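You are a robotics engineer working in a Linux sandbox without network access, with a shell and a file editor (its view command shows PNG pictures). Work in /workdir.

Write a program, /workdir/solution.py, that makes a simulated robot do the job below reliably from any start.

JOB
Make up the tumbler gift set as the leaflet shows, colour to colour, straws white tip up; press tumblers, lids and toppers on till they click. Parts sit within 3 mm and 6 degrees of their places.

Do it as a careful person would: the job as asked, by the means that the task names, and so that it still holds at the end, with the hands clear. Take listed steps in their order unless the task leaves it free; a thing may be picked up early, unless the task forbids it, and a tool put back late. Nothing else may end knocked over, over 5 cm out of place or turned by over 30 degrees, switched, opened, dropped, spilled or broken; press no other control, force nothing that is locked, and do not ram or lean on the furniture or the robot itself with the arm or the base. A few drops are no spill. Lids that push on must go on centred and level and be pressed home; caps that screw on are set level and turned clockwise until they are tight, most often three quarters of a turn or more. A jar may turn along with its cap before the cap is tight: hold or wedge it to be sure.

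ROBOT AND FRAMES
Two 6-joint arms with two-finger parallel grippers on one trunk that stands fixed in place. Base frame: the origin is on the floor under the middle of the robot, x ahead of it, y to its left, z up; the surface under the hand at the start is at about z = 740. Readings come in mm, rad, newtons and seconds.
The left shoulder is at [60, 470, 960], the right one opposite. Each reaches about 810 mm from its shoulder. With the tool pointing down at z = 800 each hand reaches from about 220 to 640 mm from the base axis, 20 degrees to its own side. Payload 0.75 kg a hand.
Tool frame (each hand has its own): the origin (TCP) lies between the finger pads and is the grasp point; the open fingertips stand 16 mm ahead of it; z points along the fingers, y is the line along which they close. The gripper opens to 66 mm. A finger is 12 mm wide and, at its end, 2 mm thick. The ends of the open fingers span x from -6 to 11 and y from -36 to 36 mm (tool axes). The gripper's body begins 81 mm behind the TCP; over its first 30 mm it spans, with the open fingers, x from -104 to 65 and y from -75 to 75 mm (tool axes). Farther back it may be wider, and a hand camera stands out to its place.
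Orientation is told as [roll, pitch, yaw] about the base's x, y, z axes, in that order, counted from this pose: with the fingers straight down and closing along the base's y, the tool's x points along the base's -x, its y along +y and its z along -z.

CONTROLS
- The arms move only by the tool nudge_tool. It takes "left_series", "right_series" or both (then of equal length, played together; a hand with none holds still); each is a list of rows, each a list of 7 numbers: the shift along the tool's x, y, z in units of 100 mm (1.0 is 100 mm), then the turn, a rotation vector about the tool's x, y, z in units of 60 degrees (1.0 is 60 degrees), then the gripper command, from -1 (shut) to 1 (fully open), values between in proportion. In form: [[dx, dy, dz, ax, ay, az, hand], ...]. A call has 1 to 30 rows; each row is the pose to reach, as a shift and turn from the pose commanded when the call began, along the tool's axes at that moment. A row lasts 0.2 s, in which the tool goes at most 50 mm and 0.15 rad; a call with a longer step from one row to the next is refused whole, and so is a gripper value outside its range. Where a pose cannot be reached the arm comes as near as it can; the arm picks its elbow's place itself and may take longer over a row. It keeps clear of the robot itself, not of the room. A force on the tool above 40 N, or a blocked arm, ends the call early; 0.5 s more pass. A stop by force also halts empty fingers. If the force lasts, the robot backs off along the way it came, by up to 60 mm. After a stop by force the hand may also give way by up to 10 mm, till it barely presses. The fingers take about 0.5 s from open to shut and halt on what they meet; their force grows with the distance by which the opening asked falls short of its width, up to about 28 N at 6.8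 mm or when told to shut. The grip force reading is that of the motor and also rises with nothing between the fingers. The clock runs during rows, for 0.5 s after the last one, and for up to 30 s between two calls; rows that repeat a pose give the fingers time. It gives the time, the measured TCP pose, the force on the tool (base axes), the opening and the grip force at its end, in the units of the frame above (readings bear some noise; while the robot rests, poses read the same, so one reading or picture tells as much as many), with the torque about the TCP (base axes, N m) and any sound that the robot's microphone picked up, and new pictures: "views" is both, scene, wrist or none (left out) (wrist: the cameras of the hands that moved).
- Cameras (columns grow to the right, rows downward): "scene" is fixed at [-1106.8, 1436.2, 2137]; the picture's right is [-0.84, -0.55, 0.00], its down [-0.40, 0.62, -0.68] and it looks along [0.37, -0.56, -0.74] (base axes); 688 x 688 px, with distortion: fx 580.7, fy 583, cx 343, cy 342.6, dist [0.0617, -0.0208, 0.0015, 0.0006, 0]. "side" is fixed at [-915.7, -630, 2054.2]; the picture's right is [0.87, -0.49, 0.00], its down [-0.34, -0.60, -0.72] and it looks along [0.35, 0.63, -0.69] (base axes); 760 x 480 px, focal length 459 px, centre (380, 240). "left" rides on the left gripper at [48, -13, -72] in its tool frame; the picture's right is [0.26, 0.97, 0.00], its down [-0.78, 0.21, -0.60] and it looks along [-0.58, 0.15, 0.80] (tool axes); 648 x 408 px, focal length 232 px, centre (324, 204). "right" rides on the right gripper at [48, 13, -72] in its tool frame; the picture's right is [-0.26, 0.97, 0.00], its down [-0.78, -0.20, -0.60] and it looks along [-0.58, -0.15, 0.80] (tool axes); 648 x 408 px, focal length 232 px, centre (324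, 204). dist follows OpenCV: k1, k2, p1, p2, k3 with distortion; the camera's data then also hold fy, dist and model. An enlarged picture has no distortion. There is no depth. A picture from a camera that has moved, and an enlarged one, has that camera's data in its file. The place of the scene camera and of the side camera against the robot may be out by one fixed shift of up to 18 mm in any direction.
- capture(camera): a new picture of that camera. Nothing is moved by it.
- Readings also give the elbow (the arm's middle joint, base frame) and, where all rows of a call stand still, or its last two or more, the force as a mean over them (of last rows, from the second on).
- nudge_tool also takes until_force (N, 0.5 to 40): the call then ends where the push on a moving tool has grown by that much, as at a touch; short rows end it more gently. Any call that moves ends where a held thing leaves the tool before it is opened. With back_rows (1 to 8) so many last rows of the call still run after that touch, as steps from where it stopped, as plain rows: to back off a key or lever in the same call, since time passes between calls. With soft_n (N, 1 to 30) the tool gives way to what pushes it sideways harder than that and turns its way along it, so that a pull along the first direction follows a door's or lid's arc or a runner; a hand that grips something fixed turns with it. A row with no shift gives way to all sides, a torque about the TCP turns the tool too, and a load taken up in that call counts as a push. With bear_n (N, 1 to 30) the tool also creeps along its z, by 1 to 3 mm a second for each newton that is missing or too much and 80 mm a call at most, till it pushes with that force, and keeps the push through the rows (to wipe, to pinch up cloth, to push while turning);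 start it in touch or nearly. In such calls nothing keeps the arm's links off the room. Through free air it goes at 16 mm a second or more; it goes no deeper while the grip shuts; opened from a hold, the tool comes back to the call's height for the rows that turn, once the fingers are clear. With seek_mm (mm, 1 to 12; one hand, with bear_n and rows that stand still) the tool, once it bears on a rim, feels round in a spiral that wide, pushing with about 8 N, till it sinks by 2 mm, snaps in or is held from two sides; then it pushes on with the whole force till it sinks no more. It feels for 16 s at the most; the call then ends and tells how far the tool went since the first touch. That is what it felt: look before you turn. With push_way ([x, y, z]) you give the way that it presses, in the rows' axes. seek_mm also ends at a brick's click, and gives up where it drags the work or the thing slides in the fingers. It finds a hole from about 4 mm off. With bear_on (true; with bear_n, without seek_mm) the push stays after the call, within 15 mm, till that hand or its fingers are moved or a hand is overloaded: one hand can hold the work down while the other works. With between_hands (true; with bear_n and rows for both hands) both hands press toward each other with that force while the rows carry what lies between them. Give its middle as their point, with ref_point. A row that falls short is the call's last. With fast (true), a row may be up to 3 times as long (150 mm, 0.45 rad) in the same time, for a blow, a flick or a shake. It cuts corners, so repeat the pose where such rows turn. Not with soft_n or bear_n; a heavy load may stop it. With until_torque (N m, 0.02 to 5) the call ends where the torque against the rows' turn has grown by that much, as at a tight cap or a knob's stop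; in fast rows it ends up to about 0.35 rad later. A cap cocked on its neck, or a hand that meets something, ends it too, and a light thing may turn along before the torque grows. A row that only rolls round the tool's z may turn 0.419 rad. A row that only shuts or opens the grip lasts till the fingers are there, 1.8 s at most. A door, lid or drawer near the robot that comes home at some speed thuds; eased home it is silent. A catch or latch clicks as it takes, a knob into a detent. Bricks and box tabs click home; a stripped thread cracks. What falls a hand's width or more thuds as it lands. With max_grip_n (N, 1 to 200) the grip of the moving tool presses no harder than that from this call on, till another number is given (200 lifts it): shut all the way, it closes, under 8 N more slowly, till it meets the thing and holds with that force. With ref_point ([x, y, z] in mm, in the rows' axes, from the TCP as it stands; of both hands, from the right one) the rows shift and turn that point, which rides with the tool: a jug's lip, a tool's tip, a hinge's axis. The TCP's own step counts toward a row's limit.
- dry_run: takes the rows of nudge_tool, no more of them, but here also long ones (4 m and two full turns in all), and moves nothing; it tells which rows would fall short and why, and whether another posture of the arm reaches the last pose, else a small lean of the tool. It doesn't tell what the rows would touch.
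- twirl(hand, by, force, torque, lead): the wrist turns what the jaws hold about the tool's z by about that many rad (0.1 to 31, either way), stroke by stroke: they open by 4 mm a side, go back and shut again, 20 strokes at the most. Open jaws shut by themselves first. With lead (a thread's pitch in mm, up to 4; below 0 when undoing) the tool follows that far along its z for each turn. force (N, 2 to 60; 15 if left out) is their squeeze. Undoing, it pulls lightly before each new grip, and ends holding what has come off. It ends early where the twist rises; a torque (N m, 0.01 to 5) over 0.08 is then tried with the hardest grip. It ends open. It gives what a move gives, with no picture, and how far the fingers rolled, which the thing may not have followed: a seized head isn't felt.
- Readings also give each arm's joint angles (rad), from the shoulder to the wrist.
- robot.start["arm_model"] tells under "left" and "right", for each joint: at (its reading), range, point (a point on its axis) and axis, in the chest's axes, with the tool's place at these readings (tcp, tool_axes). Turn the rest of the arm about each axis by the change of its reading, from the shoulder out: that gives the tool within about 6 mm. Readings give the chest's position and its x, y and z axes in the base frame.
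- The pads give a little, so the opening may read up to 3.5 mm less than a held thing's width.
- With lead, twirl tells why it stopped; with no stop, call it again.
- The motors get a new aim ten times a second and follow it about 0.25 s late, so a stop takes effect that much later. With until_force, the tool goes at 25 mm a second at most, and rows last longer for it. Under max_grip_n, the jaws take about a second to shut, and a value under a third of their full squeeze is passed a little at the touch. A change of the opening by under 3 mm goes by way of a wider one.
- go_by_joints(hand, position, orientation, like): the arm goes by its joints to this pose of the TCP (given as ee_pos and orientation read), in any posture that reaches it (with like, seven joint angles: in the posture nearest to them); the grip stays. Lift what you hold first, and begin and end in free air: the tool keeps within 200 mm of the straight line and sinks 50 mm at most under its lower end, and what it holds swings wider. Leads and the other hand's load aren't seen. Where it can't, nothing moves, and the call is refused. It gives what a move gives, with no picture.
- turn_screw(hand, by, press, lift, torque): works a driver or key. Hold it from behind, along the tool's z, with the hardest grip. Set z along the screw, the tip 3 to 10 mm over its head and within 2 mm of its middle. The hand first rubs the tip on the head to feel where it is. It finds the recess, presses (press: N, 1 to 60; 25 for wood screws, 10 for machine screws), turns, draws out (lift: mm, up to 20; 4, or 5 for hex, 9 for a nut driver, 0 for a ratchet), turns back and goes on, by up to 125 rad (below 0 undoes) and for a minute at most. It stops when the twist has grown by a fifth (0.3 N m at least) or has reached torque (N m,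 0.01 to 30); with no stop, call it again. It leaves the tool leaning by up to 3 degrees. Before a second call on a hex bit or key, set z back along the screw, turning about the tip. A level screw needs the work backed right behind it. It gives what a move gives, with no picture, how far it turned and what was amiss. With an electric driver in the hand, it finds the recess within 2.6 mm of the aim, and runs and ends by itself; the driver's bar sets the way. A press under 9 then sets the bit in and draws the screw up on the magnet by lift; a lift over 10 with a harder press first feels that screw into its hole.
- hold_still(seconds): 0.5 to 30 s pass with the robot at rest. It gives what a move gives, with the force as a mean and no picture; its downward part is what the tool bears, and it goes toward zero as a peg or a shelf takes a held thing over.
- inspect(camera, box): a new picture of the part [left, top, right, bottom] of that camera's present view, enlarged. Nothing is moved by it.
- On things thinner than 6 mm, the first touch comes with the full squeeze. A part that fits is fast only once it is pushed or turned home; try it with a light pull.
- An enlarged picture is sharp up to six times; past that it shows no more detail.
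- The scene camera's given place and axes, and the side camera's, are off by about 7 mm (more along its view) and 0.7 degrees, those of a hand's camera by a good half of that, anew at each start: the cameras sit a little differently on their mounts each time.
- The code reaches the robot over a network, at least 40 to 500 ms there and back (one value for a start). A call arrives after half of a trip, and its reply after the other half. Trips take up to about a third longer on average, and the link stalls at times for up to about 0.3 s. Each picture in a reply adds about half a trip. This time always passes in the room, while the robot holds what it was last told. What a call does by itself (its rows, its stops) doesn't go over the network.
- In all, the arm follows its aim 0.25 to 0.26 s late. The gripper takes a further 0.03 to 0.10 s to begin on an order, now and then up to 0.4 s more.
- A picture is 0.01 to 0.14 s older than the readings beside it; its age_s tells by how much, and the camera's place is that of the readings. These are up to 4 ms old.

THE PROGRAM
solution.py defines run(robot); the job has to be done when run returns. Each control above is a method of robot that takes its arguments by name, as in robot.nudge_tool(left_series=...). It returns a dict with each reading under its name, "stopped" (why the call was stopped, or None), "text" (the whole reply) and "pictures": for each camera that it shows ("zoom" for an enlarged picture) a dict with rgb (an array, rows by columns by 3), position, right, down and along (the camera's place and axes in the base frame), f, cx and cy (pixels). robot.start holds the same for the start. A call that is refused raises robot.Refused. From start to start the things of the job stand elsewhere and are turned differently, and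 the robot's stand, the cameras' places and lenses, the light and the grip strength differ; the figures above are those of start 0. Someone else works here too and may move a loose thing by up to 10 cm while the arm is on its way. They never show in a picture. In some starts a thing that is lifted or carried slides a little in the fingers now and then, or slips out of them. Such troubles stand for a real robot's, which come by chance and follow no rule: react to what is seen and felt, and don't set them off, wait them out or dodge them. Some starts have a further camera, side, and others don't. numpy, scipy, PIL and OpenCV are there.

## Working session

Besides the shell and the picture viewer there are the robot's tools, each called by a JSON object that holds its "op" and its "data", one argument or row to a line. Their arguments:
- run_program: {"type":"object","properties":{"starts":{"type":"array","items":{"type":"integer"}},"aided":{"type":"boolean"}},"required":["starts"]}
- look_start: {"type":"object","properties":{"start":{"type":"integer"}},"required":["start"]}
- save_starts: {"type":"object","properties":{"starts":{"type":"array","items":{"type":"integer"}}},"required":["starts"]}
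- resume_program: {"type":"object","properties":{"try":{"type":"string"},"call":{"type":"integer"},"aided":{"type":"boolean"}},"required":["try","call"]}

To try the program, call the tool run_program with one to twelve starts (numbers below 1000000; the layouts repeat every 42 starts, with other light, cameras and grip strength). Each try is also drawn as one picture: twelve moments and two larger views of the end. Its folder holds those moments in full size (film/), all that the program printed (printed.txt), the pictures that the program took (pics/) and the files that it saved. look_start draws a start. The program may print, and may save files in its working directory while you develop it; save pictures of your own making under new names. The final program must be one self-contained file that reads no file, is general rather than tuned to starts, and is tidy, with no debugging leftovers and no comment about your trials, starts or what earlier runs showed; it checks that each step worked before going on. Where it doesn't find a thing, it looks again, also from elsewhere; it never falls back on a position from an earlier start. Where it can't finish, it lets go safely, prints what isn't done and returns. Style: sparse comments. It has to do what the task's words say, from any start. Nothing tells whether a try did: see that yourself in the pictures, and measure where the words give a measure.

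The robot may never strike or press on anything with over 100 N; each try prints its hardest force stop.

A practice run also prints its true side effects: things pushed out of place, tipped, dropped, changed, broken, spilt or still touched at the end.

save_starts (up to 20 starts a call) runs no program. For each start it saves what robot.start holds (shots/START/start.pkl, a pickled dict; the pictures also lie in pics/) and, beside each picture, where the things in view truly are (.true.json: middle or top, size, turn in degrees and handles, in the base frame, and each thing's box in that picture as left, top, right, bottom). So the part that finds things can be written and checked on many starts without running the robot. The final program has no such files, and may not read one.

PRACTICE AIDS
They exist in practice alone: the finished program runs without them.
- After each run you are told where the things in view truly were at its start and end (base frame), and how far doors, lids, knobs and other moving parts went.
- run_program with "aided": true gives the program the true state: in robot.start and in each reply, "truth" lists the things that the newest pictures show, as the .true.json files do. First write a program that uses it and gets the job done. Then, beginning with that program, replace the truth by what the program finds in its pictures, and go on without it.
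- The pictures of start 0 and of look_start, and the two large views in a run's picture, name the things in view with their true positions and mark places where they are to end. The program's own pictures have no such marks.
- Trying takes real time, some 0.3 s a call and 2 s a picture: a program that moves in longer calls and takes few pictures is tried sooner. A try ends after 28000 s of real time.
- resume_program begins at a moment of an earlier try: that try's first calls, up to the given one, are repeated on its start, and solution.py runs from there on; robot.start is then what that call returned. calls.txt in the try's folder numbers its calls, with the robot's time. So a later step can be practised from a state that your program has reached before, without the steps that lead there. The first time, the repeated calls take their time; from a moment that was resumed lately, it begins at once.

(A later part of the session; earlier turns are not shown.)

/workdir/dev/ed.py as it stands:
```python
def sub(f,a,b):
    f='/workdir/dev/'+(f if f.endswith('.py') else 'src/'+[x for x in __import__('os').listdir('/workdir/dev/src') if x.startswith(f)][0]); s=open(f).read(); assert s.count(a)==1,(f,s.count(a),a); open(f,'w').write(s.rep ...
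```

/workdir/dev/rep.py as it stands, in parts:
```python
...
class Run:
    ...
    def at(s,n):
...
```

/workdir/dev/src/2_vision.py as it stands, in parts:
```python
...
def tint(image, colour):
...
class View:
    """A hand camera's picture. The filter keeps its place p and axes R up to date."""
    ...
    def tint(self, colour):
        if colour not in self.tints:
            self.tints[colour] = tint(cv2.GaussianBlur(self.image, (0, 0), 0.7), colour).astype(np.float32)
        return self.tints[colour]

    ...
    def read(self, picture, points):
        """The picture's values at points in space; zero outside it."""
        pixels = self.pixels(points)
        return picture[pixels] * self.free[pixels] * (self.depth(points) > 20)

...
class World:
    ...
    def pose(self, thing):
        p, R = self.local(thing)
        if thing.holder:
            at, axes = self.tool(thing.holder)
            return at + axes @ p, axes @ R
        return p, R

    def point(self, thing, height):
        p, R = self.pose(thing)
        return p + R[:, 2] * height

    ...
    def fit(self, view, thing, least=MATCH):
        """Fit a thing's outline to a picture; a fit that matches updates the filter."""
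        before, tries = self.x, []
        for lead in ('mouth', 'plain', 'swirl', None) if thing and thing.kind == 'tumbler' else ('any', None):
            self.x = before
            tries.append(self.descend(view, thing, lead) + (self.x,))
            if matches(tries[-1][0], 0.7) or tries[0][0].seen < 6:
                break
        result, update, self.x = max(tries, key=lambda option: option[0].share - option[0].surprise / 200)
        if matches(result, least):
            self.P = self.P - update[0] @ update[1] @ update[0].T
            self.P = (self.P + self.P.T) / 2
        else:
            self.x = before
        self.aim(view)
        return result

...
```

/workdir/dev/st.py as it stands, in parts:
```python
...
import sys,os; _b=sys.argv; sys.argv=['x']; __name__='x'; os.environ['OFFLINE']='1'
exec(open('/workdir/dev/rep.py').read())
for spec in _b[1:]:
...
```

```bash
cd /workdir; export OMP_NUM_THREADS=1 OPENBLAS_NUM_THREADS=1; cat dev/rep.py; cat dev/src/4_motion.py; python3 dev/rep.py 013_12 349 355 361 385
```

```text
exec(open('/workdir/dev/lib.py').read())
from PIL import Image
class A: pass
class Run:
    def __init__(s,name):
        s.dir=(glob.glob('/workdir/runs/'+name.replace('_','_start')) or glob.glob(f'/workdir/runs/{name}*'))[0]; s.D=pickle.load(open(s.dir+'/log.pkl','rb')); s.log=s.D['log']; s.looks=dict(s.D['looks'])
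        files=[f for f in sorted(glob.glob(s.dir+'/pics/*.png'),key=lambda f:int(os.path.basename(f).split('_')[0])) if not os.path.basename(f).startswith('000') and not f.endswith(('scene.png','side.png'))]
        calls=[i+1 for i,(n,k,o) in enumerate(s.log) for c in o['pictures'] if c not in('scene','side')]
        s.file=dict(zip(calls,files))
    def truth(s,n,first=False):
        T={}
        for _,k,o in s.log[:n]:
            for t in o.get('truth') or []: T[t['name']]=t
        return T
    def pic(s,n):
        p=dict(next(iter(s.log[n-1][2]['pictures'].values()))); p['rgb']=np.array(Image.open(s.file[n]).convert('RGB')); return p
    def at(s,n):
        d=pickle.loads(s.looks[n]); arms=[]
        for a in d['arms']:
            b=A(); b.__dict__.update(a); arms.append(b)
        w=World(arms)
        for kind,col,i,p,R,h,seated in d['things']:
            t=Thing(kind,col,i); t.p,t.R,t.holder,t.seated=p,R,None if h is None else arms[h],seated; w.things.append(t)
        for t,g in zip(w.things,d.get("last",[np.zeros(3)]*99)): t.last=g
        w.x,w.P=d['x'],d['P']
        return w,w.view(arms[d['arm']],s.pic(n)),[w.things[i] for i in d['want']]
if __name__=='__main__':
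    r=Run(sys.argv[1]); ims=[]; raw='raw' in sys.argv; k=float(os.environ.get('K',1.2))
    for n in [int(a) for a in sys.argv[2:] if a.isdigit()] or sorted(r.looks):
        w,v,ts=r.at(n); print(n,[(str(t),w.fit(v,t)) for t in ts])
        im=draw(w,v,ts,k) if not raw else cv2.resize(np.clip(v.image,0,255).astype(np.uint8),None,fx=k,fy=k,interpolation=cv2.INTER_CUBIC)[::-1,::-1,::-1].copy()
        im=cv2.resize(im,(int(648*k),int(408*k))); cv2.putText(im,str(n),(5,20),0,.7,(0,255,255),2); ims.append(im)
    sheet(ims,int(os.environ.get('C',2)))
# ---------------------------------------------------------------- moving the soft arms

# A joint rests anywhere in a band about its command: it sags under load and sticks by friction.
GIVE = np.array([23.0, 3.0, 2.5, 16.0, 7.5, 18.0]) / 1000
STICK = np.array([4.7, 4.3, 6.0, 1.7, 3.3, 3.6]) / 1000
STICK_PER_LOAD = np.array([0.0, 1.3, 0.0, 0.0, 0.0, 0.0]) / 1000
STIFFNESS = np.array([43.0, 265.0, 227.0, 10.0, 37.0, 10.0])
OPEN = 66.0


class Mishap(Exception):
    """A step did not work; the job takes stock and tries again."""


class Arm:
    def __init__(self, name, start):
        self.name, self.side = name, -1 if name == 'left' else 1
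        self.balance = white_balance(start['pictures'][name]['rgb'])
        self.read(start)
        self.command = self.q.copy()
        self.in_step = False
        self.jaws = OPEN
        self.payload = 0.0
        self.trim = np.zeros((2, 6))
        self.body = block_points(self.side)
        self.camera_leads = []

    def read(self, reply):
        coarse = np.array(reply[self.name + '_joint angles'], float)[[0, 1, 3, 4, 5, 6]]
        R = Rotation.from_euler('xyz', reply[self.name + '_orientation']).as_matrix() @ DOWN
        fine = inverse(self.side, np.array(reply[self.name + '_ee_pos'], float), R)
        self.q = fine if abs(fine - coarse).max() < 0.02 else coarse
        self.gap = float(reply[self.name + '_finger_gap'])

    def read_camera(self, picture):
        """Catch up with an arm that has crept on since its last readings, by its camera's place."""
        place, axes = camera_mount(self.side)
        R, chain = np.c_[picture['right'], picture['down'], picture['along']] @ axes.T, forward(self.side, self.q)
        self.camera_leads.append(np.r_[picture['position'] - R @ place - chain.p, rotvec(R @ chain.R.T)])
        crept = self.camera_leads[-1] - np.median(self.camera_leads, 0)
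        q = inverse(self.side, chain.p + crept[:3], rotation(crept[3:]) @ chain.R)
        if norm(crept[3:]) > 0.0022 and abs(q - self.q).max() < 0.03:
            self.q = q

    def aim_for(self, q, way):
        """The command that brings the joints to q when they go the given way (0: at rest)."""
        load = gravity(self.side, q, self.payload)
        half = STICK + STICK_PER_LOAD * abs(load) + (self.trim[1] - self.trim[0]) / 2
        return q - GIVE * load + self.trim.mean(0) + way * np.maximum(half, 0.001)

    def learn(self, q, way):
        miss = np.clip(q - self.q, -0.006, 0.006)
        self.trim += miss * np.where(way == np.array([[-1], [1]]), 0.2, 0.03) * (way != 0)
        self.trim = np.clip(self.trim, -0.03, 0.03)


def eased(count):
    return (1 - np.cos(np.linspace(0, np.pi, count + 1)[1:])) / 2


def strides(side, path, reach, turn):
    """The length of each step of a joint path, as a share of the allowed shift or turn."""
    chain = forward(side, path)
    turns = norm(rotvec(np.swapaxes(chain.R[:-1], 1, 2) @ chain.R[1:]))
    return np.max([norm(np.diff(chain.p, axis=0)) / reach, turns / turn,
                   abs(np.diff(path, axis=0)).max(1) / (1.2 * turn)], 0)


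def swept(side, a, b, speed):
    """Rows from a to b by the joints, starting and ending gently."""
    length = strides(side, np.linspace(a, b, 9), 40 * speed, 0.135).max() * 8
    count = int(length) + 3
    pace = np.minimum(np.minimum(np.arange(count) + 1, count - np.arange(count) - 0.5) / 2.5, 1)
    return a + np.outer(np.cumsum(pace) / pace.sum(), b - a)


class Driver:
    """Plays joint paths through the robot's Cartesian rows."""

    def __init__(self, robot):
        self.robot = robot
        self.arms = [Arm(name, robot.start) for name in ('left', 'right')]
        self.clicked = False

    def call(self, control, **arguments):
        try:
            reply = getattr(self.robot, control)(**arguments)
        except self.robot.Refused as refusal:
            raise Mishap(f'{control} was refused: {refusal}')
        if 'left_ee_pos' in reply:
            for arm in self.arms:
                arm.read(reply)
        self.clicked |= 'snap' in reply['text'] or 'click' in reply['text']
        return reply

    def shoot(self, arm, box):
        if box:
            picture = self.call('inspect', camera=arm.name, box=box)['pictures']['zoom']
        else:
            picture = self.call('capture', camera=arm.name)['pictures'][arm.name]
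        arm.read_camera(picture)
        return picture

    def lose_step(self):
        """A stop resets the commands of both arms."""
        for arm in self.arms:
            arm.command, arm.in_step = arm.q.copy(), False

    def play(self, arm, commands):
        path = np.vstack([arm.command, commands])
        parts = np.ceil(strides(arm.side, path, 47.0, 0.143) + 1e-6).astype(int)
        path = np.vstack([np.linspace(a, b, n + 1)[1:] for a, b, n in zip(path, path[1:], parts)])
        for chunk in np.array_split(path, (len(path) + 29) // 30):
            start, chain = forward(arm.side, arm.command), forward(arm.side, chunk)
            rows = np.c_[(chain.p - start.p) @ start.R / 100, rotvec(start.R.T @ chain.R) / (60 * DEG),
                         np.full(len(chunk), arm.jaws / 33 - 1)]
            reply = self.call('nudge_tool', **{arm.name + '_series': rows.tolist()})
            arm.command = chunk[-1]
            if reply['stopped'] or 'out of reach' in reply['text']:
                self.lose_step()
                raise Mishap(f'the {arm.name} arm was stopped: {reply["stopped"] or "out of reach"}')

    def follow(self, arm, path, free=True):
        """Bring the readings along a joint path, leading each joint by its friction."""
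        steps = np.diff(np.vstack([arm.q, path]), axis=0)
        way = np.sign(steps) * (abs(steps).sum(0) > 0.0004) * (abs(steps) > 1e-6)
        commands = arm.aim_for(path, way)
        before = arm.q  #D
        self.play(arm, np.vstack([commands, commands[-1], arm.aim_for(path[-1], 0)]))
        DBG.servo(arm, before, path, way, commands, free)  #D
        if free:
            arm.learn(path[-1], way[-1])

    def jump(self, arm, q):
        """An absolute move, which also tells for certain what the arm is commanded to."""
        command = arm.aim_for(q, 0)
        chain = forward(arm.side, command)
        reply = self.call('go_by_joints', hand=arm.name, position=chain.p.tolist(),
                          orientation=Rotation.from_matrix(chain.R @ DOWN).as_euler('xyz').tolist(),
                          like=np.insert(command, 2, 0).tolist())
        arm.command, arm.in_step = command, True
        if reply['stopped']:
            self.lose_step()

    def grip(self, arm, jaws, rows=3):
        arm.jaws = float(np.clip(jaws, 0, OPEN))
        self.play(arm, np.tile(arm.command, (rows, 1)))

    def push(self, arm, forces):
        """Bear straight down with one force after another until something clicks."""
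        q = arm.q.copy()
        chain = forward(arm.side, q)
        lever = levers(arm.side, chain, chain.p)
        yielding = lever / 1000 / STIFFNESS[:, None]
        lead = arm.aim_for(q, np.tanh(-yielding[:, 2] * forces[0] / 0.003))
        for force in forces:
            self.play(arm, np.linspace(arm.command, lead - force * yielding[:, 2], 4)[[1, 2, 3, 3, 3]])
            aside = (forward(arm.side, arm.q).p - chain.p) * [1, 1, 0]
            DBG.note('  pushed', aside, DBG.force(arm))  #D
            if self.clicked:
                break
            lead -= 0.8 * yielding @ np.linalg.solve(lever.T @ yielding, aside)


# ---------------------------------------------------------------- keeping clear

# An upright box with rounded corners; a cylinder has no half sizes.
Block = namedtuple('Block', 'x y top radius yaw half_x half_y', defaults=(0.0, 0.0, 0.0))
TRUNK = [Block(-20, 0, 852, 0, 0, 210, 600)] + [Block(*shoulder(side)[:2], 1010, 65) for side in (-1, 1)]
LINK_RADIUS = 38.0


def distances(points, blocks):
    """Distance of each point from the nearest block."""
    nearest = np.full(points.shape[:-1], np.inf)
    low, high = points.reshape(-1, 3).min(0), points.reshape(-1, 3).max(0)
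    for b in blocks:
        size = b.radius + np.hypot(b.half_x, b.half_y) + 70
        if low[2] > b.top + 70 or (low[:2] - size > b[:2]).any() or (high[:2] + size < b[:2]).any():
            continue
        local = abs((points[..., :2] - b[:2]) @ spin(2, b.yaw)[:2, :2])
        aside = norm(np.maximum(local - [b.half_x, b.half_y], 0)) - b.radius
        nearest = np.minimum(nearest, np.maximum(aside, points[..., 2] - b.top))
    return nearest


def placed(chain, points):
    return chain.p[..., None, :] + points @ np.swapaxes(chain.R, -1, -2)


def link_points(chain):
    """Centres of balls that cover the forearm."""
    shares = np.linspace(0, 1, 8)[:, None]
    return chain.wrist[..., None, :] * (1 - shares) + chain.elbow[..., None, :] * shares


349 [('teal straw', Fit(seen=85, share=np.float64(0.4235294117647059), surprise=np.float64(6.012918350820634)))]
355 [('teal straw', Fit(seen=72, share=np.float64(0.25), surprise=np.float64(10.508886414878654)))]
361 [('teal straw', Fit(seen=81, share=np.float64(0.2222222222222222), surprise=np.float64(4.612120532438829)))]
385 [('teal straw', Fit(seen=83, share=np.float64(0.2289156626506024), surprise=np.float64(0.4732556884403836)))]
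```

```bash
cd /workdir; cat dev/fake.py | head -330; cat dev/fakeall.sh; cat dev/build.sh; cat dev/m1.py; cat dev/ed.py
```

```text
import os; os.environ["OFFLINE"]="1"
exec(open("/workdir/dev/lib.py").read())
exec(open('/workdir/dev/dbg.py').read())
class Fake:
    class Refused(Exception): pass
    def __init__(s,n):
        s.start=pickle.load(open(f'/workdir/shots/{n}/start.pkl','rb')); s.start['truth']=list(truth(n).values()); s.t=0; s.n=0
        s.q={h:np.array(s.start[h+'_joint angles'])[[0,1,3,4,5,6]] for h in('left','right')}; s.gap={'left':66,'right':66}; s.width=0
    def reply(s):
        o=dict(stopped=None,text='',time_s=s.t,pictures={}); s.n+=1
        for h,sd in(('left',-1),('right',1)):
            q=s.q[h]+GIVE*gravity(sd,s.q[h]); c=forward(sd,q)
            o.update({h+'_ee_pos':c.p,h+'_orientation':Rotation.from_matrix(c.R@DOWN).as_euler('xyz'),h+'_joint angles':np.insert(q,2,0),h+'_finger_gap':s.gap[h],h+'_wrist_force':[0,0,0],h+'_torque':[0,0,0],h+'_gripper_force':0})
        return o
    def nudge_tool(s,**k):
        for h,sd in(('left',-1),('right',1)):
            if h+'_series' in k:
                r=np.array(k[h+'_series']); assert len(r)<=30 and np.isfinite(r).all(); c=forward(sd,s.q[h]); z=np.vstack([np.zeros(7),r])
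                assert norm(np.diff(z[:,:3],axis=0)).max()<=.5; Rs=rotation(z[:,3:6]*60*DEG); assert norm(rotvec(np.swapaxes(Rs[:-1],1,2)@Rs[1:])).max()<=.15
                q=inverse(sd,c.p+r[:,:3]@c.R.T*100,c.R@Rs[1:]); assert np.isfinite(q).all()
                if q[:,4].min()<.15 or q[:,1].max()>1.22 or abs(q[:,[3,5]]).max()>3.05: print('LIMIT',q.min(0),q.max(0))
                s.q[h]=q[-1]; s.t+=.2*len(r)+.5; g=33*(r[-1,6]+1); s.gap[h]=g if g>1 else s.width
        return s.reply()
    def go_by_joints(s,hand,position,orientation,like): s.q[hand]=np.array(like)[[0,1,3,4,5,6]]; return s.reply()
STICK[:]=0; STICK_PER_LOAD[:]=0

def blind(job,f,n):
    def look(arm,things,subjects=(),others=3):
        f.n+=1; f.t+=.3
        if things and things[-1].kind in HANDLING and things[-1].holder is not arm and (not things[-1].holder or len(things)==1): f.width=HANDLING[things[-1].kind].width
        return {t:Fit(50,1,0) for t in things}
    def survey():
        T=truth(n); w=job.world
        for arm in job.arms: job.driver.jump(arm, job.raised(arm, arm.q, CRUISE))
        job.terrain.bare[:]=True
        for t in [job.stand,*job.parts.values()]:
            w.put(t,*tpose(t,T),[.1]*6)
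            if os.environ.get('FALL') and t.kind!='stand':
                rng=np.random.default_rng(n*100+t.slot.start); p=w.pose(t)[0]; a=spin(2,rng.uniform(0,7))[:,0]
                if t.kind in('boot','lid') or rng.random()<.15 and t.kind!='straw': w.put(t,p+UP*t.height,frame(-UP),[.1]*6)
                else:
                    sp=job.free_spots(t,lambda S:norm(S-[rng.uniform(300,600),rng.uniform(-250,400),740])/30,1)[0] if t.kind=='straw' else p
                    w.put(t,sp+UP*t.radius-a*t.height/2,frame(a),[.1]*6)
            if t.kind=='straw': w.put(job.sockets[t.colour],*tpose(t,T),[.1]*6)
        if os.path.exists(f'/tmp/terrain{n}.pkl'): job.terrain=pickle.load(open(f'/tmp/terrain{n}.pkl','rb'))
        else:
            S=Terrain.SPOTS; c=np.mean([tpose(job.parts['straw',k],T)[0] for k in COLOURS],0); x=S[...,0]-c[0]-40; y=S[...,1]-c[1]-326
            h=np.where((x>150)&(x<290)&(abs(y)<200),np.clip(TABLE+(x-150)*4,0,TABLE+250),TABLE+2)
            for cy in(-250,270): h=np.where((abs(x+20)<150)&(abs(y-cy)<105)&((abs(x+20)>138)|(abs(y-cy)>93)),TABLE+8,h)
            h=np.where((x>30)&(y>440),TABLE+200,h); h=np.where((x>30)&(y<-500),TABLE+180,h); job.terrain=Terrain(h,h<TABLE+3)
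    def push(arm,forces): job.driver.clicked=True
    job.look=look; job.survey=survey; job.driver.push=push; job.review=lambda:None; job.world.doubt=lambda t,b,p:(.3,bearing(job.world.tool(t.holder)[1][:,1])+np.pi/2); DBG.state=lambda *a:None
if __name__=='__main__':
  for n in map(int,sys.argv[1:]):
    t0=time.time(); print('== start',n); f=Fake(n); job=Job(Spy(f)); blind(job,f,n); job.assemble()
    print('END',n,f.n,round(f.t),round(time.time()-t0),[str(t) for t in job.parts.values() if not t.seated])
#!/bin/bash
export OMP_NUM_THREADS=1 OPENBLAS_NUM_THREADS=1
cd /workdir; echo $@ | tr ' ' '\n' | xargs -P2 -I{} sh -c "python3 dev/fake.py {} > /tmp/f$TAG{}.txt 2>&1"
#!/bin/bash
cd /workdir; cat dev/src/*.py dev/dbg.py $@ > solution.py; python3 -c "import ast;ast.parse(open('solution.py').read())"
def run(robot):
    import traceback
    job=Job(Spy(robot))
    try:
        job.assemble()
    except Exception: traceback.print_exc(); DBG.note(traceback.format_exc())
    finally:
        print('not done:',[str(t) for t in job.parts.values() if not t.seated]); DBG.save()
def sub(f,a,b):
    f='/workdir/dev/'+(f if f.endswith('.py') else 'src/'+[x for x in __import__('os').listdir('/workdir/dev/src') if x.startswith(f)][0]); s=open(f).read(); assert s.count(a)==1,(f,s.count(a),a); open(f,'w').write(s.replace(a,b,1))
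```

View /workdir/pics/m.png

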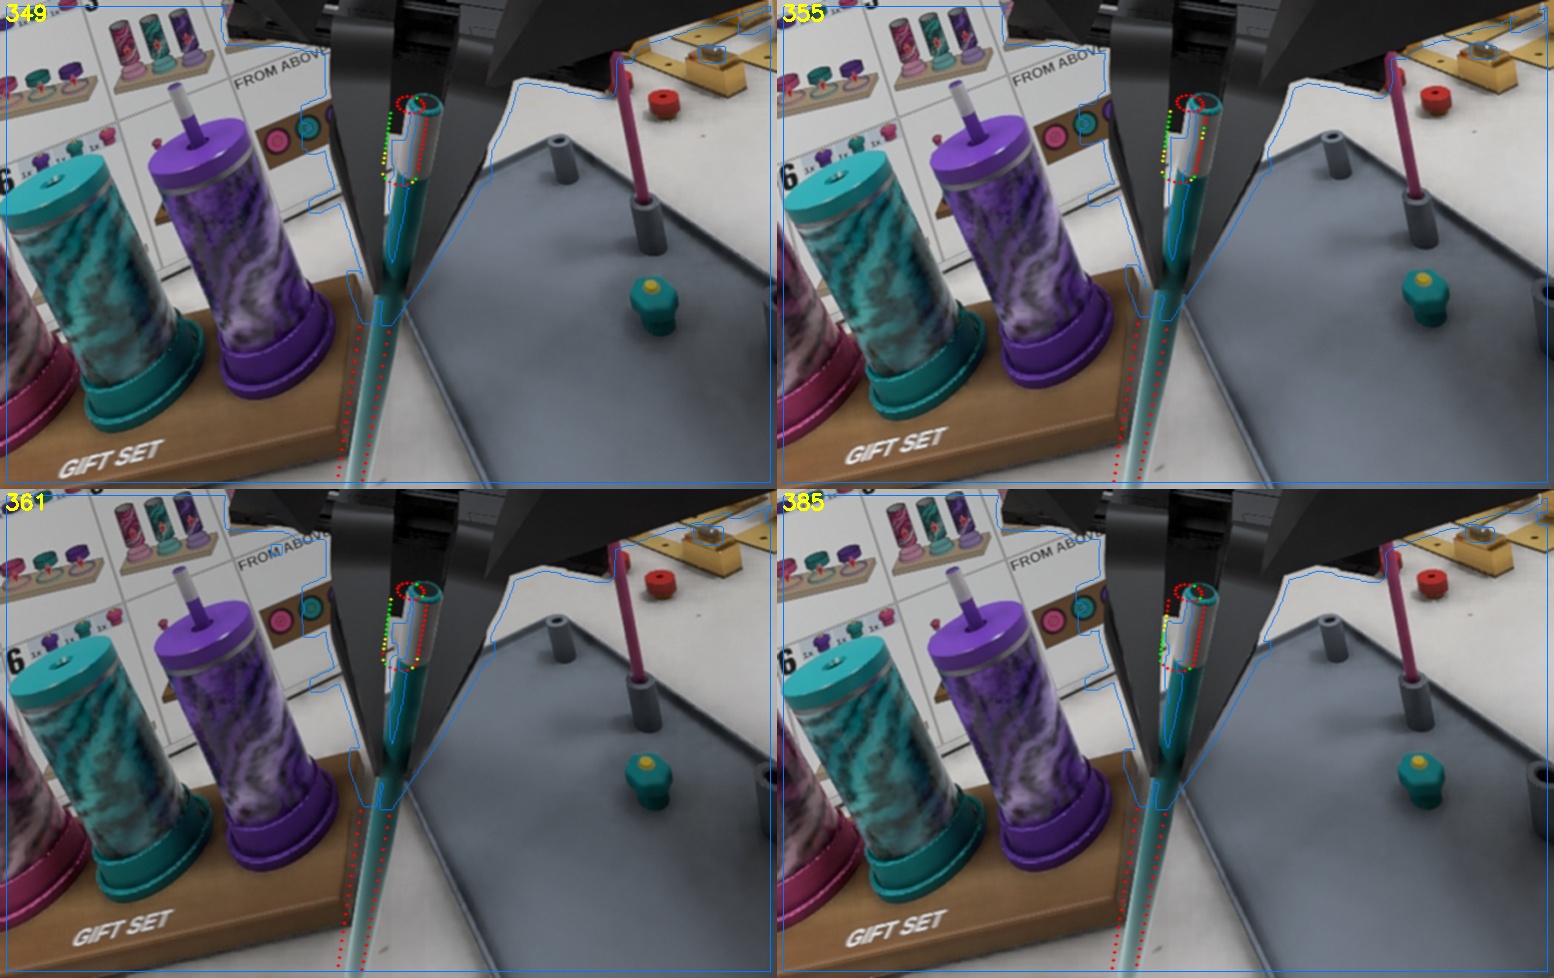

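```bash
cd /workdir; export OMP_NUM_THREADS=1 OPENBLAS_NUM_THREADS=1; cat > /tmp/d.py <<'E'
import sys; sys.argv=['x']
exec(open('/workdir/dev/rep.py').read().split("if __name__")[0])
r=Run('013_12')
bs=View.best_shift
def spy(s,uv,normal,field,spread,width):
    o=bs(s,uv,normal,field,spread,width); print('   shift',len(uv),o.round(1),np.sqrt(np.diag(spread)).round(1)); return o
View.best_shift=spy
se=solve_edges
def solve_edges(rows,*a):
    o=se(rows,*a); print('    ',[(len(x[0]),int(x[2].sum()),round(float(np.median(x[0])),1),round(x[3],1)) for x in rows],round(o[2],2)); return o
for n in (361,367,385):
    w,v,ts=r.at(n); print(n,w.fit(v,ts[0]))
    if n==361:
        im=np.hstack([np.clip(v.image,0,255)[::-1,::-1,::-1],np.repeat(v.tint('teal')[::-1,::-1,None]*255,3,2)]).astype(np.uint8); cv2.imwrite('/workdir/pics/m.png',im)
E
python3 /tmp/d.py
```

```text
   shift 34 [-11.8  23.6] [3.6 8.4]
   shift 16 [ 16.5 -14.7] [ 4.5 11.9]
     [(34, 34, -0.4, np.float64(11.5)), (16, 16, -0.6, np.float64(20.2))] 0.78
     [(32, 18, -1.7, np.float64(2.9)), (33, 22, 2.9, np.float64(4.7)), (16, 1, -3.1, np.float64(5.6))] 0.23
     [(32, 18, -2.1, np.float64(2.9)), (33, 8, 0.1, np.float64(4.7)), (16, 1, -2.3, np.float64(5.6))] 0.23
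     [(32, 15, -1.8, np.float64(2.9)), (33, 8, 0.2, np.float64(4.7)), (16, 1, -2.5, np.float64(5.6))] 0.22
     [(34, 1, -5.8, np.float64(2.7)), (32, 28, -2.1, np.float64(4.7)), (16, 7, 0.1, np.float64(5.6))] 0.21
     [(34, 0, -3.8, np.float64(2.7)), (30, 26, -2.2, np.float64(4.7)), (16, 2, -0.2, np.float64(5.6))] 0.18
     [(34, 0, -2.4, np.float64(2.8)), (31, 18, -1.3, np.float64(4.7)), (16, 2, -0.7, np.float64(5.6))] 0.21
     [(34, 0, -1.4, np.float64(2.7)), (31, 15, -1.1, np.float64(4.7)), (16, 2, -0.5, np.float64(5.6))] 0.17
361 Fit(seen=81, share=np.float64(0.2222222222222222), surprise=np.float64(4.612120532438829))
   shift 35 [-11.2  26.5] [3.6 9. ]
   shift 16 [-11.7   0. ] [ 4.5 12.6]
     [(35, 35, -7.1, np.float64(11.5)), (16, 16, 0.1, np.float64(20.2))] 1.0
     [(38, 25, -1.6, np.float64(2.8)), (33, 26, -0.7, np.float64(4.7)), (16, 16, -1.1, np.float64(5.6))] 0.67
     [(41, 22, -0.5, np.float64(2.7)), (32, 25, 0.1, np.float64(4.6)), (16, 16, -1.1, np.float64(5.6))] 0.69
     [(41, 22, -0.7, np.float64(2.7)), (32, 25, 0.1, np.float64(4.6)), (16, 16, -1.1, np.float64(5.6))] 0.69
     [(35, 14, -5.5, np.float64(2.7)), (32, 29, -0.6, np.float64(4.7)), (16, 6, -1.1, np.float64(5.6))] 0.16
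     [(32, 16, -3.7, np.float64(2.8)), (31, 22, -2.1, np.float64(4.7)), (16, 3, -0.6, np.float64(5.6))] 0.24
     [(31, 15, -2.2, np.float64(2.9)), (31, 15, -0.9, np.float64(4.7)), (16, 3, -1.0, np.float64(5.5))] 0.26
     [(30, 15, -1.8, np.float64(2.9)), (30, 14, -0.1, np.float64(4.7)), (16, 2, -1.3, np.float64(5.5))] 0.24
367 Fit(seen=89, share=np.float64(0.6853932584269663), surprise=np.float64(7.110836030447652))
   shift 35 [-10.5  19.5] [3.5 9.7]
   shift 16 [ 16.7 -12.5] [ 4.5 13.6]
     [(35, 35, -7.4, np.float64(11.4)), (16, 16, -0.6, np.float64(20.2))] 0.78
     [(33, 20, -1.9, np.float64(2.8)), (33, 17, 3.3, np.float64(4.7)), (16, 0, 0.0, np.float64(5.6))] 0.2
     [(32, 18, -1.9, np.float64(2.9)), (33, 9, 0.4, np.float64(4.7)), (16, 0, -3.0, np.float64(5.6))] 0.22
     [(32, 17, -1.8, np.float64(2.9)), (33, 7, 0.2, np.float64(4.7)), (16, 0, -2.5, np.float64(5.6))] 0.21
     [(35, 7, -5.8, np.float64(2.7)), (32, 30, -0.7, np.float64(4.7)), (16, 6, -2.2, np.float64(5.6))] 0.18
     [(33, 0, -3.8, np.float64(2.7)), (31, 24, -1.6, np.float64(4.7)), (16, 3, 3.2, np.float64(5.6))] 0.21
     [(35, 0, -1.8, np.float64(2.7)), (32, 23, -0.7, np.float64(4.7)), (16, 2, -0.5, np.float64(5.6))] 0.23
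     [(36, 0, -1.4, np.float64(2.7)), (31, 20, -0.9, np.float64(4.7)), (16, 2, -0.7, np.float64(5.6))] 0.23
385 Fit(seen=83, share=np.float64(0.2289156626506024), surprise=np.float64(0.4732556884403836))
```

View /workdir/pics/m.png

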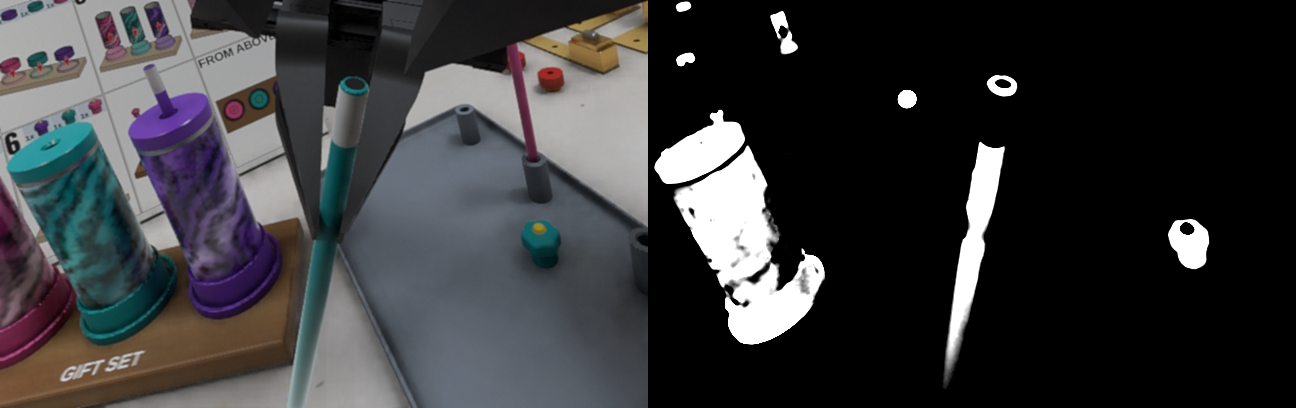

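```bash
cd /workdir; export OMP_NUM_THREADS=1 OPENBLAS_NUM_THREADS=1; cat > /tmp/e.py <<'E'
exec(open('/workdir/dev/ed.py').read())
sub('2',"""        for lead in ('mouth', 'plain', 'swirl', None) if thing and thing.kind == 'tumbler' else ('any', None):
""","""        leads = thing and {'tumbler': ['mouth', 'plain', 'swirl'], 'straw': ['any', thing.colour]}.get(thing.kind)
        for lead in (leads or ['any']) + [None]:
""")
E
python3 /tmp/e.py; python3 dev/rep.py 013_12 349 355 361 367 373 379 385; python3 dev/rep.py 013_29 370 372; cat /tmp/cmp.py
```

```text
349 [('teal straw', Fit(seen=83, share=np.float64(0.7228915662650602), surprise=np.float64(8.376139465403966)))]
355 [('teal straw', Fit(seen=89, share=np.float64(0.7415730337078652), surprise=np.float64(9.58496877965632)))]
361 [('teal straw', Fit(seen=86, share=np.float64(0.6511627906976745), surprise=np.float64(8.280018975631624)))]
367 [('teal straw', Fit(seen=89, share=np.float64(0.6853932584269663), surprise=np.float64(7.110836030447652)))]
373 [('teal straw', Fit(seen=86, share=np.float64(0.6744186046511628), surprise=np.float64(7.429000771084881)))]
379 [('teal straw', Fit(seen=88, share=np.float64(0.6590909090909091), surprise=np.float64(8.00695417992686)))]
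385 [('teal straw', Fit(seen=89, share=np.float64(0.42696629213483145), surprise=np.float64(4.824614294391591)))]
370 [('purple straw', Fit(seen=56, share=np.float64(0.8035714285714286), surprise=np.float64(0.5963571050423477)))]
372 [('purple straw', Fit(seen=58, share=np.float64(0.6724137931034483), surprise=np.float64(0.4581266580141356)))]
import sys
args=sys.argv[1:]
__name__='x'
exec(open('/workdir/dev/rep.py').read())
out={}
for run in args[1:]:
    r=Run(run)
    for n in sorted(r.looks):
        w,v,ts=r.at(n)
        for t in ts:
            f=w.fit(v,t); out[run,n,str(t)]=(f.seen,f.share,f.surprise,*w.point(t,t.height/2),t.holder is not None)
pickle.dump(out,open(args[0],'wb'))
```

View /workdir/pics/m.png

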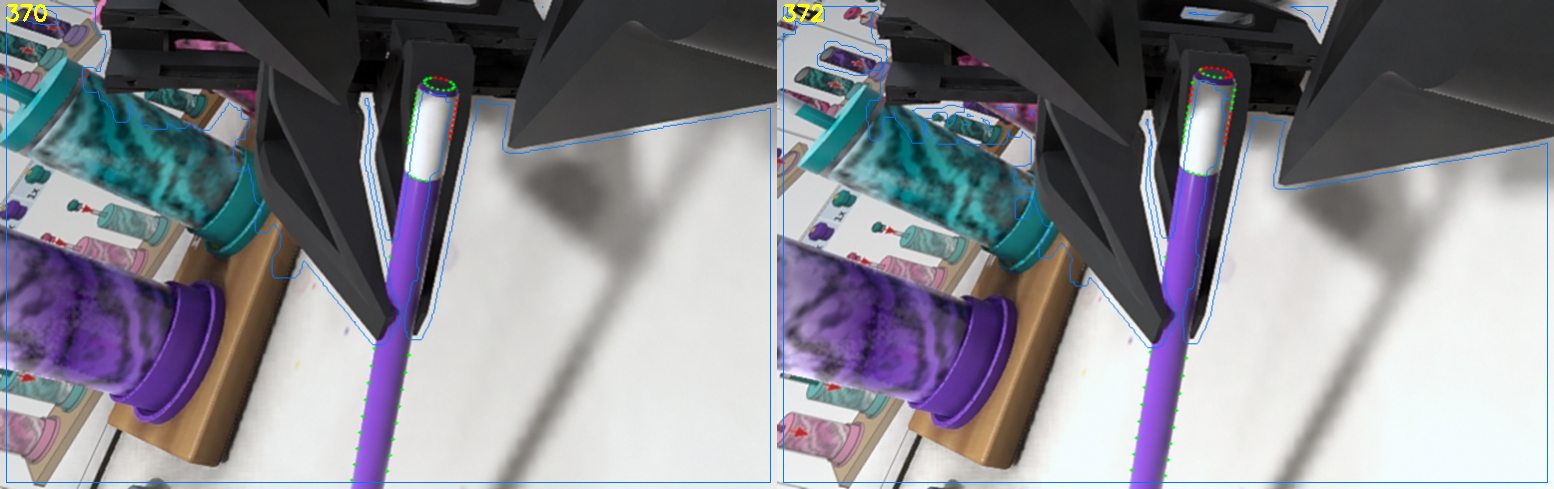

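```bash
cd /workdir; export OMP_NUM_THREADS=1 OPENBLAS_NUM_THREADS=1; cat dev/sm.py; ls runs; ls runs/013_start25 | head -20; cat dev/dbg.py
```

```text
# one line per part from notes
import sys,re,glob,numpy as np
def num(s): return [float(x) for x in re.findall(r'-?\d+\.?\d*',s)]
for run in sys.argv[1:]:
  for d in sorted(glob.glob('/workdir/runs/'+(run.replace('_','_start') if '_' in run else run+'_*'))):
    print('==',d[14:]); line=''
    for l in open(d+'/notes.txt'):
        if not l.startswith('['): continue
        n=l[1:l.index(']')]; b=l[l.index(']')+1:].strip()
        m=re.match(r'(\w+) (\w+): (\w)\w+ cost (\S+) tilt (\S+)(.*)',b)
        if m:
            if line: print(line)
            line=f'{n:>3} {m[1][:2]} {m[2][:4]} {m[3]} c{m[4]} t{m[5]}'+(' VIA' if '[' in m[6] else '')
        elif b.startswith('observe'): line+=' o'+re.search(r'doubt (\S+)',b)[1]
        elif b.startswith('look') and '!!' in b:
            for p in b.split('|'):
                k=re.search(r'(\w+) (\d+) \S+ \d+ !!',p)
                if k and int(k[2])>=15: line+=f' !{b[5]}{k[1][:3]}'
        elif b.startswith(('above','left est','pressed')) and 'TRUE' in b:
            t=num(b.split('TRUE')[1]); line+=f' {b[0].upper()}({t[0]-t[6]:.0f},{t[1]-t[7]:.0f},t{t[5]:.0f})' if 'boot' not in line[:12] else ''
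        elif b.startswith('above'): line+=' A'
        elif b.startswith('pushed'): line+=' p%.0f'%num(b.split("'F'")[1])[2]
        elif 'snap' in b: line+=' SNAP'
        elif 'thud' in b: line+=' THUD'
        elif b.startswith('MISHAP'): line+=f'\n      [{n}] '+b[7:110]
        elif b.startswith(('located','dropped')): line+=f'\n      [{n}] '+b[:150]
    print(line)
003_start0
004_start3
004_start8
005_start3
006_start3
007_start4
008_start11
008_start2
008_start20
008_start23
008_start25
008_start26
008_start28
008_start9
009_start11
009_start2
009_start4
009_start9
010_start0
010_start1
010_start23
010_start7
011_start12
011_start17
011_start2
011_start5
012_start13
012_start3
012_start6
012_start8
013_start12
013_start14
013_start15
013_start25
013_start26
013_start27
013_start29
013_start4
calls.txt
film
film.png
log.pkl
notes.txt
pics
printed.txt
solution.py
import pickle, time, copy, os
np.set_printoptions(linewidth=200,suppress=True,precision=1)
class Debug:
    def __init__(s): s.looks=[]; s.servos=[]; s.log=[]; s.T={}; s.t0=time.time(); s.out=open('notes.txt','w') if os.environ.get('OFFLINE') is None else None
    def note(s,*a):
        a=[x*1000 if isinstance(x,np.ndarray) and x.shape==(6,) else x for x in a]
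        print(f'[{len(s.log)}]',*a,file=s.out,flush=True)
    def force(s,arm): return 'F',np.array(s.last[arm.name+'_wrist_force']).tolist(),s.last[arm.name+'_gripper_force']
    def servo(s,arm,before,path,way,commands,free):
        s.servos.append(dict(n=len(s.log),side=arm.side,before=before,path=path,way=way,cmd=commands,q=arm.q,trim=arm.trim.copy(),free=free,payload=arm.payload,F=s.last[arm.name+'_wrist_force'],tq=s.last[arm.name+'_torque']))
    def look(s,job,view,things):
        im,free=view.image,view.free; t=view.tints; view.tints={}
        s.looks.append((len(s.log),pickle.dumps(pack(job.world,view,things)))); view.image,view.free,view.tints=im,free,t
    def looked(s,job,view,fits):
        s.note('  look',view.arm.name[0],f'f{view.f:.0f}',' | '.join(f'{t} {f.seen} {f.share:.2f} {f.surprise:.0f}'+('' if matches(f) else ' !!') for t,f in fits.items()))
    def name(s,t): return 'gift stand' if t.kind=='stand' else t.colour+' '+{'tumbler':'skinny tumbler','lid':'straw lid','topper':'straw topper'}.get(t.kind,t.kind)
    def state(s,job,thing,tag):
        w=job.world; msg=''
        if s.aided:
            job.driver.call('capture',camera=(thing.holder or s.arm).name); a=s.T.get(s.name(thing)); b=s.T.get(s.name(job.base_of(thing)))
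            msg=f"TRUE {a['centre']} z{a['foot_top_z']} tilt {a['tilt']} base {b['centre']} z{b['foot_top_z']} t{b['tilt']}"
        s.arm=thing.holder or s.arm
        s.note(' ',tag,'est off',w.pose(thing)[0]-job.seat(thing),'lean',w.pose(thing)[1][:2,2]/DEG,'click' if job.driver.clicked else '',s.force(s.arm),s.arm.gap,msg)
    def plan(s,job,thing,plan):
        h=plan.hold
        if h:
            a=job.world.pose(thing)[1][:,2]
            s.note(f'{thing}: {h.arm.name} cost {plan.cost:.1f} tilt {np.arctan2(-a@h.R[:,0],-a@h.R[:,2])/DEG:.0f} yaw {bearing(h.R[:,1])/DEG-90:.0f} h {h.height:.0f} axis z {a[2]:.2f} skew {h.skew/DEG:.0f}',plan.spot,plan.meeting and plan.meeting[0])
        else:
            g=job.grip_of(thing); s.note(f'  held cost {plan.cost:.1f} tilt {g.tilt[0]/DEG:.0f} h {g.height[0]:.0f}',plan.spot,plan.meeting and plan.meeting[0],plan.taker and (plan.taker.height,plan.taker.R[:,2]))
    def located(s,job,thing):
        w=job.world; a=s.T.get(s.name(thing)) if s.aided else None
        s.note(f'located {thing}',*(['NOT'] if thing.p is None else [w.point(thing,thing.height/2),w.pose(thing)[1][:,2]*100]),a and f"TRUE {a['centre']} z{a['foot_top_z']} tilt {a['tilt']} yaw {a['yaw']}")
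    def mishap(s,thing,m):
        import traceback
        s.note(f'MISHAP {thing}: {m}'+('' if isinstance(m,Mishap) else traceback.format_exc()))
    def save(s):
        pickle.dump(dict(looks=s.looks,servos=s.servos,log=s.log),open('log.pkl','wb')); print('calls',len(s.log),'wall',round(time.time()-s.t0),'sim',s.last['time_s'])
def pack(w,view,things):
    ix=lambda a:None if a is None else w.arms.index(a)
    return dict(x=w.x,P=w.P,arms=[dict(name=a.name,side=a.side,q=a.q,gap=a.gap,balance=a.balance) for a in w.arms],arm=ix(view.arm),
        things=[(t.kind,t.colour,t.slot.start,t.p,t.R,ix(t.holder),t.seated) for t in w.things],last=[t.last for t in w.things],want=[w.things.index(t) for t in things])
DBG=Debug()
class Spy:
    open_last=0
    def __init__(s,robot):
        s.r=robot; s.start=robot.start; s.Refused=robot.Refused; DBG.aided='truth' in robot.start; s.seen(robot.start)
    def seen(s,o):
        if 'left_ee_pos' in o: DBG.last=o
        for t in o.get('truth') or []: DBG.T[t['name']]=t
    def __getattr__(s,name):
        def f(**k):
            if name=='nudge_tool' and s.open_last:
                for row in next(iter(k.values()))[-s.open_last:]: row[6]=1.0
                s.open_last=0
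            t=time.time(); o=getattr(s.r,name)(**k); s.seen(o); d=dict(o); d['wall']=time.time()-t
            d['pictures']={c:{a:b for a,b in p.items() if a!='rgb'} for c,p in o.get('pictures',{}).items()}; DBG.log.append((name,k,d))
            odd=[l for l in o['text'].split('\n') if 'cx and cy' not in l and l!='taken' and l and not l.startswith(('left','right','chest','inspect','nudge_tool time','go_by_joints time','capture','time_s'))]
            if odd or o['stopped']: DBG.note('   TEXT',o['stopped'],odd)
            return o
        return f
```

```bash
cd /workdir; grep -h "home? .* topper" runs/013_*/notes.txt runs/012_*/notes.txt | cut -c1-120; cat runs/013_start25/printed.txt | tail -5; cat > /tmp/d.py <<'E'
import sys; sys.argv=['x']
exec(open('/workdir/dev/rep.py').read().split("if __name__")[0])
for run in ['013_4','013_14','013_15','013_25','013_27','013_29','012_3','012_6','012_8','012_13']:
    r=Run(run); n=max(r.looks)
    try: w,v,ts=r.at(n)
    except Exception as e: print(e); continue
    st=[t for t in w.things if t.kind=='stand'][0]; p,R=w.pose(st)
    print(run)
    for pc in st.pieces:
        c=p+R[:,0]*pc.x
        print('  ',pc.paint,*[(t.kind,(w.point(t,t.height/2)-c)[:2].round(1).tolist()) for t in w.things if t.colour==pc.paint and t.kind!='socket' and t.p is not None])
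E
python3 /tmp/d.py
```

```text
[445] home? purple topper aside 0.4 high -0.1 lean 0.4 True [-0.3  0.  13.3]
[472] home? pink topper aside 0.1 high -0.3 lean 0.8 True [ 0.1 -0.1 13.2]
[489] home? purple topper aside 0.3 high -0.3 lean 0.1 True [-0.5  0.3 13.2]
[516] home? teal topper aside 0.5 high -0.1 lean 0.5 True [-0.  -0.3 13.3]
[563] home? pink topper aside 0.3 high -0.3 lean 0.3 True [-0.  -0.4 13.1]
[480] home? purple topper aside 0.3 high -0.2 lean 0.4 True [-0.2  0.6 13.2]
[524] home? teal topper aside 0.2 high -0.3 lean 0.6 True [ 0.4  0.4 13.2]
[567] home? pink topper aside 0.2 high -0.3 lean 0.6 True [ 0.3  0.4 13.2]
[456] home? purple topper aside 0.3 high -0.2 lean 0.6 True [-0.   0.2 13.2]
[484] home? teal topper aside 0.2 high -0.2 lean 1.6 True [-0.7 -1.8 13.2]
[512] home? pink topper aside 0.3 high -0.1 lean 1.7 True [-1.5  1.  13.3]
[741] home? purple topper aside 0.6 high -0.1 lean 0.5 True [-0.   0.7 13.3]
[799] home? pink topper aside 0.2 high -0.4 lean 0.3 True [ 0.8 -0.1 13.1]
[440] home? teal topper aside 0.2 high -0.2 lean 0.2 True [-0.5  0.1 13.3]
[472] home? pink topper aside 0.2 high -0.3 lean 0.1 True [ 0.4  0.1 13.1]
[505] home? purple topper aside 0.2 high -0.3 lean 0.1 True [-0.5 -0.3 13.2]
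[451] home? teal topper aside 0.0 high -0.2 lean 0.5 True [ 0.5 -0.1 13.2]
[497] home? purple topper aside 0.2 high -0.2 lean 0.4 True [ 0.7 -0.4 13.2]
[524] home? pink topper aside 0.3 high -0.3 lean 0.5 True [ 0.1 -0.3 13.2]
[494] home? teal topper aside 0.6 high -0.1 lean 1.3 True [ 0.3  0.3 13.3]
[523] home? purple topper aside 0.4 high -0.2 lean 0.4 True [ 0.2  0.1 13.3]
[550] home? pink topper aside 0.0 high -0.3 lean 0.2 True [ 0.8  0.3 13.2]
[651] home? purple topper aside 0.7 high -0.2 lean 1.5 True [ 0.8  1.6 13.3]
[719] home? teal topper aside 0.2 high -0.2 lean 1.0 True [-0.3  0.1 13.3]
[767] home? pink topper aside 0.4 high -0.2 lean 0.2 True [ 0.  -0.6 13.3]
[844] home? pink topper aside 0.3 high -0.2 lean 0.4 True [-0.9 -0.1 13.2]
[906] home? teal topper aside 0.6 high -0.2 lean 2.5 True [-1.1  2.3 13.3]
[919] home? teal topper aside 0.9 high 0.8 lean 0.3 True [-0.6  0.7 14.3]
[623] home? pink topper aside 0.1 high -0.2 lean 0.2 True [ 0.1  0.5 13.2]
[656] home? purple topper aside 0.1 high -0.2 lean 1.8 True [-1.4 -1.3 13.2]
[669] home? purple topper aside 1.1 high 0.6 lean 0.5 True [-0.3 -0.6 14.1]
[587] home? purple topper aside 0.4 high -0.3 lean 0.4 True [-0.1  0.5 13.2]
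[636] home? pink topper aside 0.3 high -0.2 lean 0.5 True [-0.2  0.1 13.2]
not done: []
calls 523 wall 1660 sim 998.3
013_4
   pink ('boot', [-0.3, 1.1]) ('tumbler', [-0.1, 1.1]) ('lid', [0.1, 1.3]) ('straw', [0.6, 1.9]) ('topper', [0.9, 1.6])
   teal ('boot', [-0.3, -0.6]) ('tumbler', [-0.2, -0.8]) ('lid', [0.0, -0.6]) ('straw', [-0.2, 0.2]) ('topper', [0.5, -0.4])
   purple ('boot', [-0.8, -0.2]) ('tumbler', [-0.9, -0.3]) ('lid', [-0.6, -0.3]) ('straw', [-0.7, -1.2]) ('topper', [-0.3, -0.1])
013_14
   pink ('boot', [-0.4, 0.0]) ('tumbler', [-0.7, -0.1]) ('lid', [-0.5, -0.2]) ('straw', [-0.5, -1.0]) ('topper', [-0.6, -0.6])
   teal ('boot', [-0.7, -0.8]) ('tumbler', [-0.5, -0.7]) ('lid', [-0.7, -1.0]) ('straw', [-0.8, -1.7]) ('topper', [-0.5, -1.2])
   purple ('boot', [-0.6, 0.9]) ('tumbler', [-0.9, 0.9]) ('lid', [-0.6, 0.5]) ('straw', [-0.1, 0.9]) ('topper', [-1.2, 0.7])
013_15
   pink ('boot', [1.1, -0.1]) ('tumbler', [1.0, 0.1]) ('lid', [1.3, 0.3]) ('straw', [2.0, -0.2]) ('topper', [1.7, 0.7])
   teal ('boot', [1.0, -0.8]) ('tumbler', [1.0, -0.5]) ('lid', [1.3, -0.5]) ('straw', [2.1, -0.7]) ('topper', [1.7, -0.0])
   purple ('boot', [0.7, 0.4]) ('tumbler', [0.9, 0.3]) ('lid', [1.3, 0.4]) ('straw', [2.5, 0.6]) ('topper', [1.2, 1.0])
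013_25
   pink ('boot', [-0.3, 0.2]) ('tumbler', [-0.5, -0.1]) ('lid', [-0.3, -0.4]) ('straw', [1.1, -0.7]) ('topper', [-1.8, 0.6])
   teal ('boot', [0.2, -1.6]) ('tumbler', [0.1, -1.3]) ('lid', [0.2, -1.4]) ('straw', [1.0, -1.1]) ('topper', [-0.5, -3.2])
   purple ('boot', [-1.2, -0.5]) ('tumbler', [-1.0, -0.8]) ('lid', [-0.6, -1.1]) ('straw', [0.3, -0.8]) ('topper', [-0.7, -1.1])
013_27
   pink ('boot', [0.4, -0.0]) ('tumbler', [0.6, -0.3]) ('lid', [0.7, -0.4]) ('straw', [0.8, 0.2]) ('topper', [1.1, -0.3])
   teal ('boot', [0.1, 1.1]) ('tumbler', [0.1, 1.2]) ('lid', [0.3, 1.1]) ('straw', [0.2, 1.4]) ('topper', [-0.3, 1.2])
   purple ('boot', [-1.1, -0.5]) ('tumbler', [-1.2, -0.5]) ('lid', [-1.3, -0.3]) ('straw', [-1.4, -0.5]) ('topper', [-1.7, -0.6])
013_29
   pink ('boot', [0.3, 1.1]) ('tumbler', [0.5, 1.3]) ('lid', [0.9, 1.1]) ('straw', [1.9, 1.6]) ('topper', [1.0, 0.8])
   teal ('boot', [1.4, -0.4]) ('tumbler', [1.5, -0.7]) ('lid', [1.7, -0.6]) ('straw', [2.7, -0.5]) ('topper', [2.2, -0.7])
   purple ('boot', [1.3, -0.4]) ('tumbler', [1.6, -0.2]) ('lid', [1.9, -0.0]) ('straw', [2.7, -0.7]) ('topper', [2.5, -0.5])
012_3
   pink ('boot', [2.6, 1.1]) ('tumbler', [2.3, 1.3]) ('lid', [2.0, 1.3]) ('straw', [2.7, 0.6]) ('topper', [1.1, 1.2])
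   teal ('boot', [-0.1, 0.0]) ('tumbler', [-0.7, 0.6]) ('lid', [-1.1, 0.9]) ('straw', [-1.4, 1.1]) ('topper', [-1.8, 1.6])
   purple ('boot', [-2.4, 0.7]) ('tumbler', [-2.8, 0.9]) ('lid', [-3.5, 1.3]) ('straw', [-118.6, -430.6]) ('topper', [182.5, -373.1])
012_6
   pink ('boot', [-0.0, -0.2]) ('tumbler', [0.2, -0.5]) ('lid', [0.7, -0.9]) ('straw', [0.5, -1.1]) ('topper', [0.8, -0.5])
   teal ('boot', [0.5, -0.6]) ('tumbler', [0.8, -0.8]) ('lid', [1.3, -0.9]) ('straw', [98.9, 16.4]) ('topper', [-160.6, -279.4])
   purple ('boot', [0.2, 0.9]) ('tumbler', [0.4, 0.3]) ('lid', [0.8, -0.1]) ('straw', [1.8, 0.8]) ('topper', [0.6, -0.7])
012_8
   pink ('boot', [-0.9, -1.4]) ('tumbler', [-1.1, -1.3]) ('lid', [-1.1, -1.2]) ('straw', [-1.3, -0.9]) ('topper', [-1.3, -1.1])
   teal ('boot', [-0.3, 1.4]) ('tumbler', [-0.5, 1.3]) ('lid', [-0.5, 1.2]) ('straw', [89.8, -84.0]) ('topper', [-116.9, -134.0])
   purple ('boot', [1.0, 0.9]) ('tumbler', [0.8, 1.0]) ('lid', [0.8, 1.1]) ('straw', [1.5, 1.7]) ('topper', [0.7, 1.6])
012_13
   pink ('boot', [0.5, -1.7]) ('tumbler', [0.5, -1.9]) ('lid', [0.8, -1.9]) ('straw', [1.9, -2.1]) ('topper', [0.8, -2.5])
   teal ('boot', [-0.6, 1.1]) ('tumbler', [-0.9, 0.7]) ('lid', [-0.7, 0.2]) ('straw', [0.8, 0.2]) ('topper', [-0.8, 0.3])
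   purple ('boot', [1.0, -0.3]) ('tumbler', [1.2, -0.6]) ('lid', [1.5, -0.9]) ('straw', [1.7, 0.1]) ('topper', [2.4, 0.5])
```

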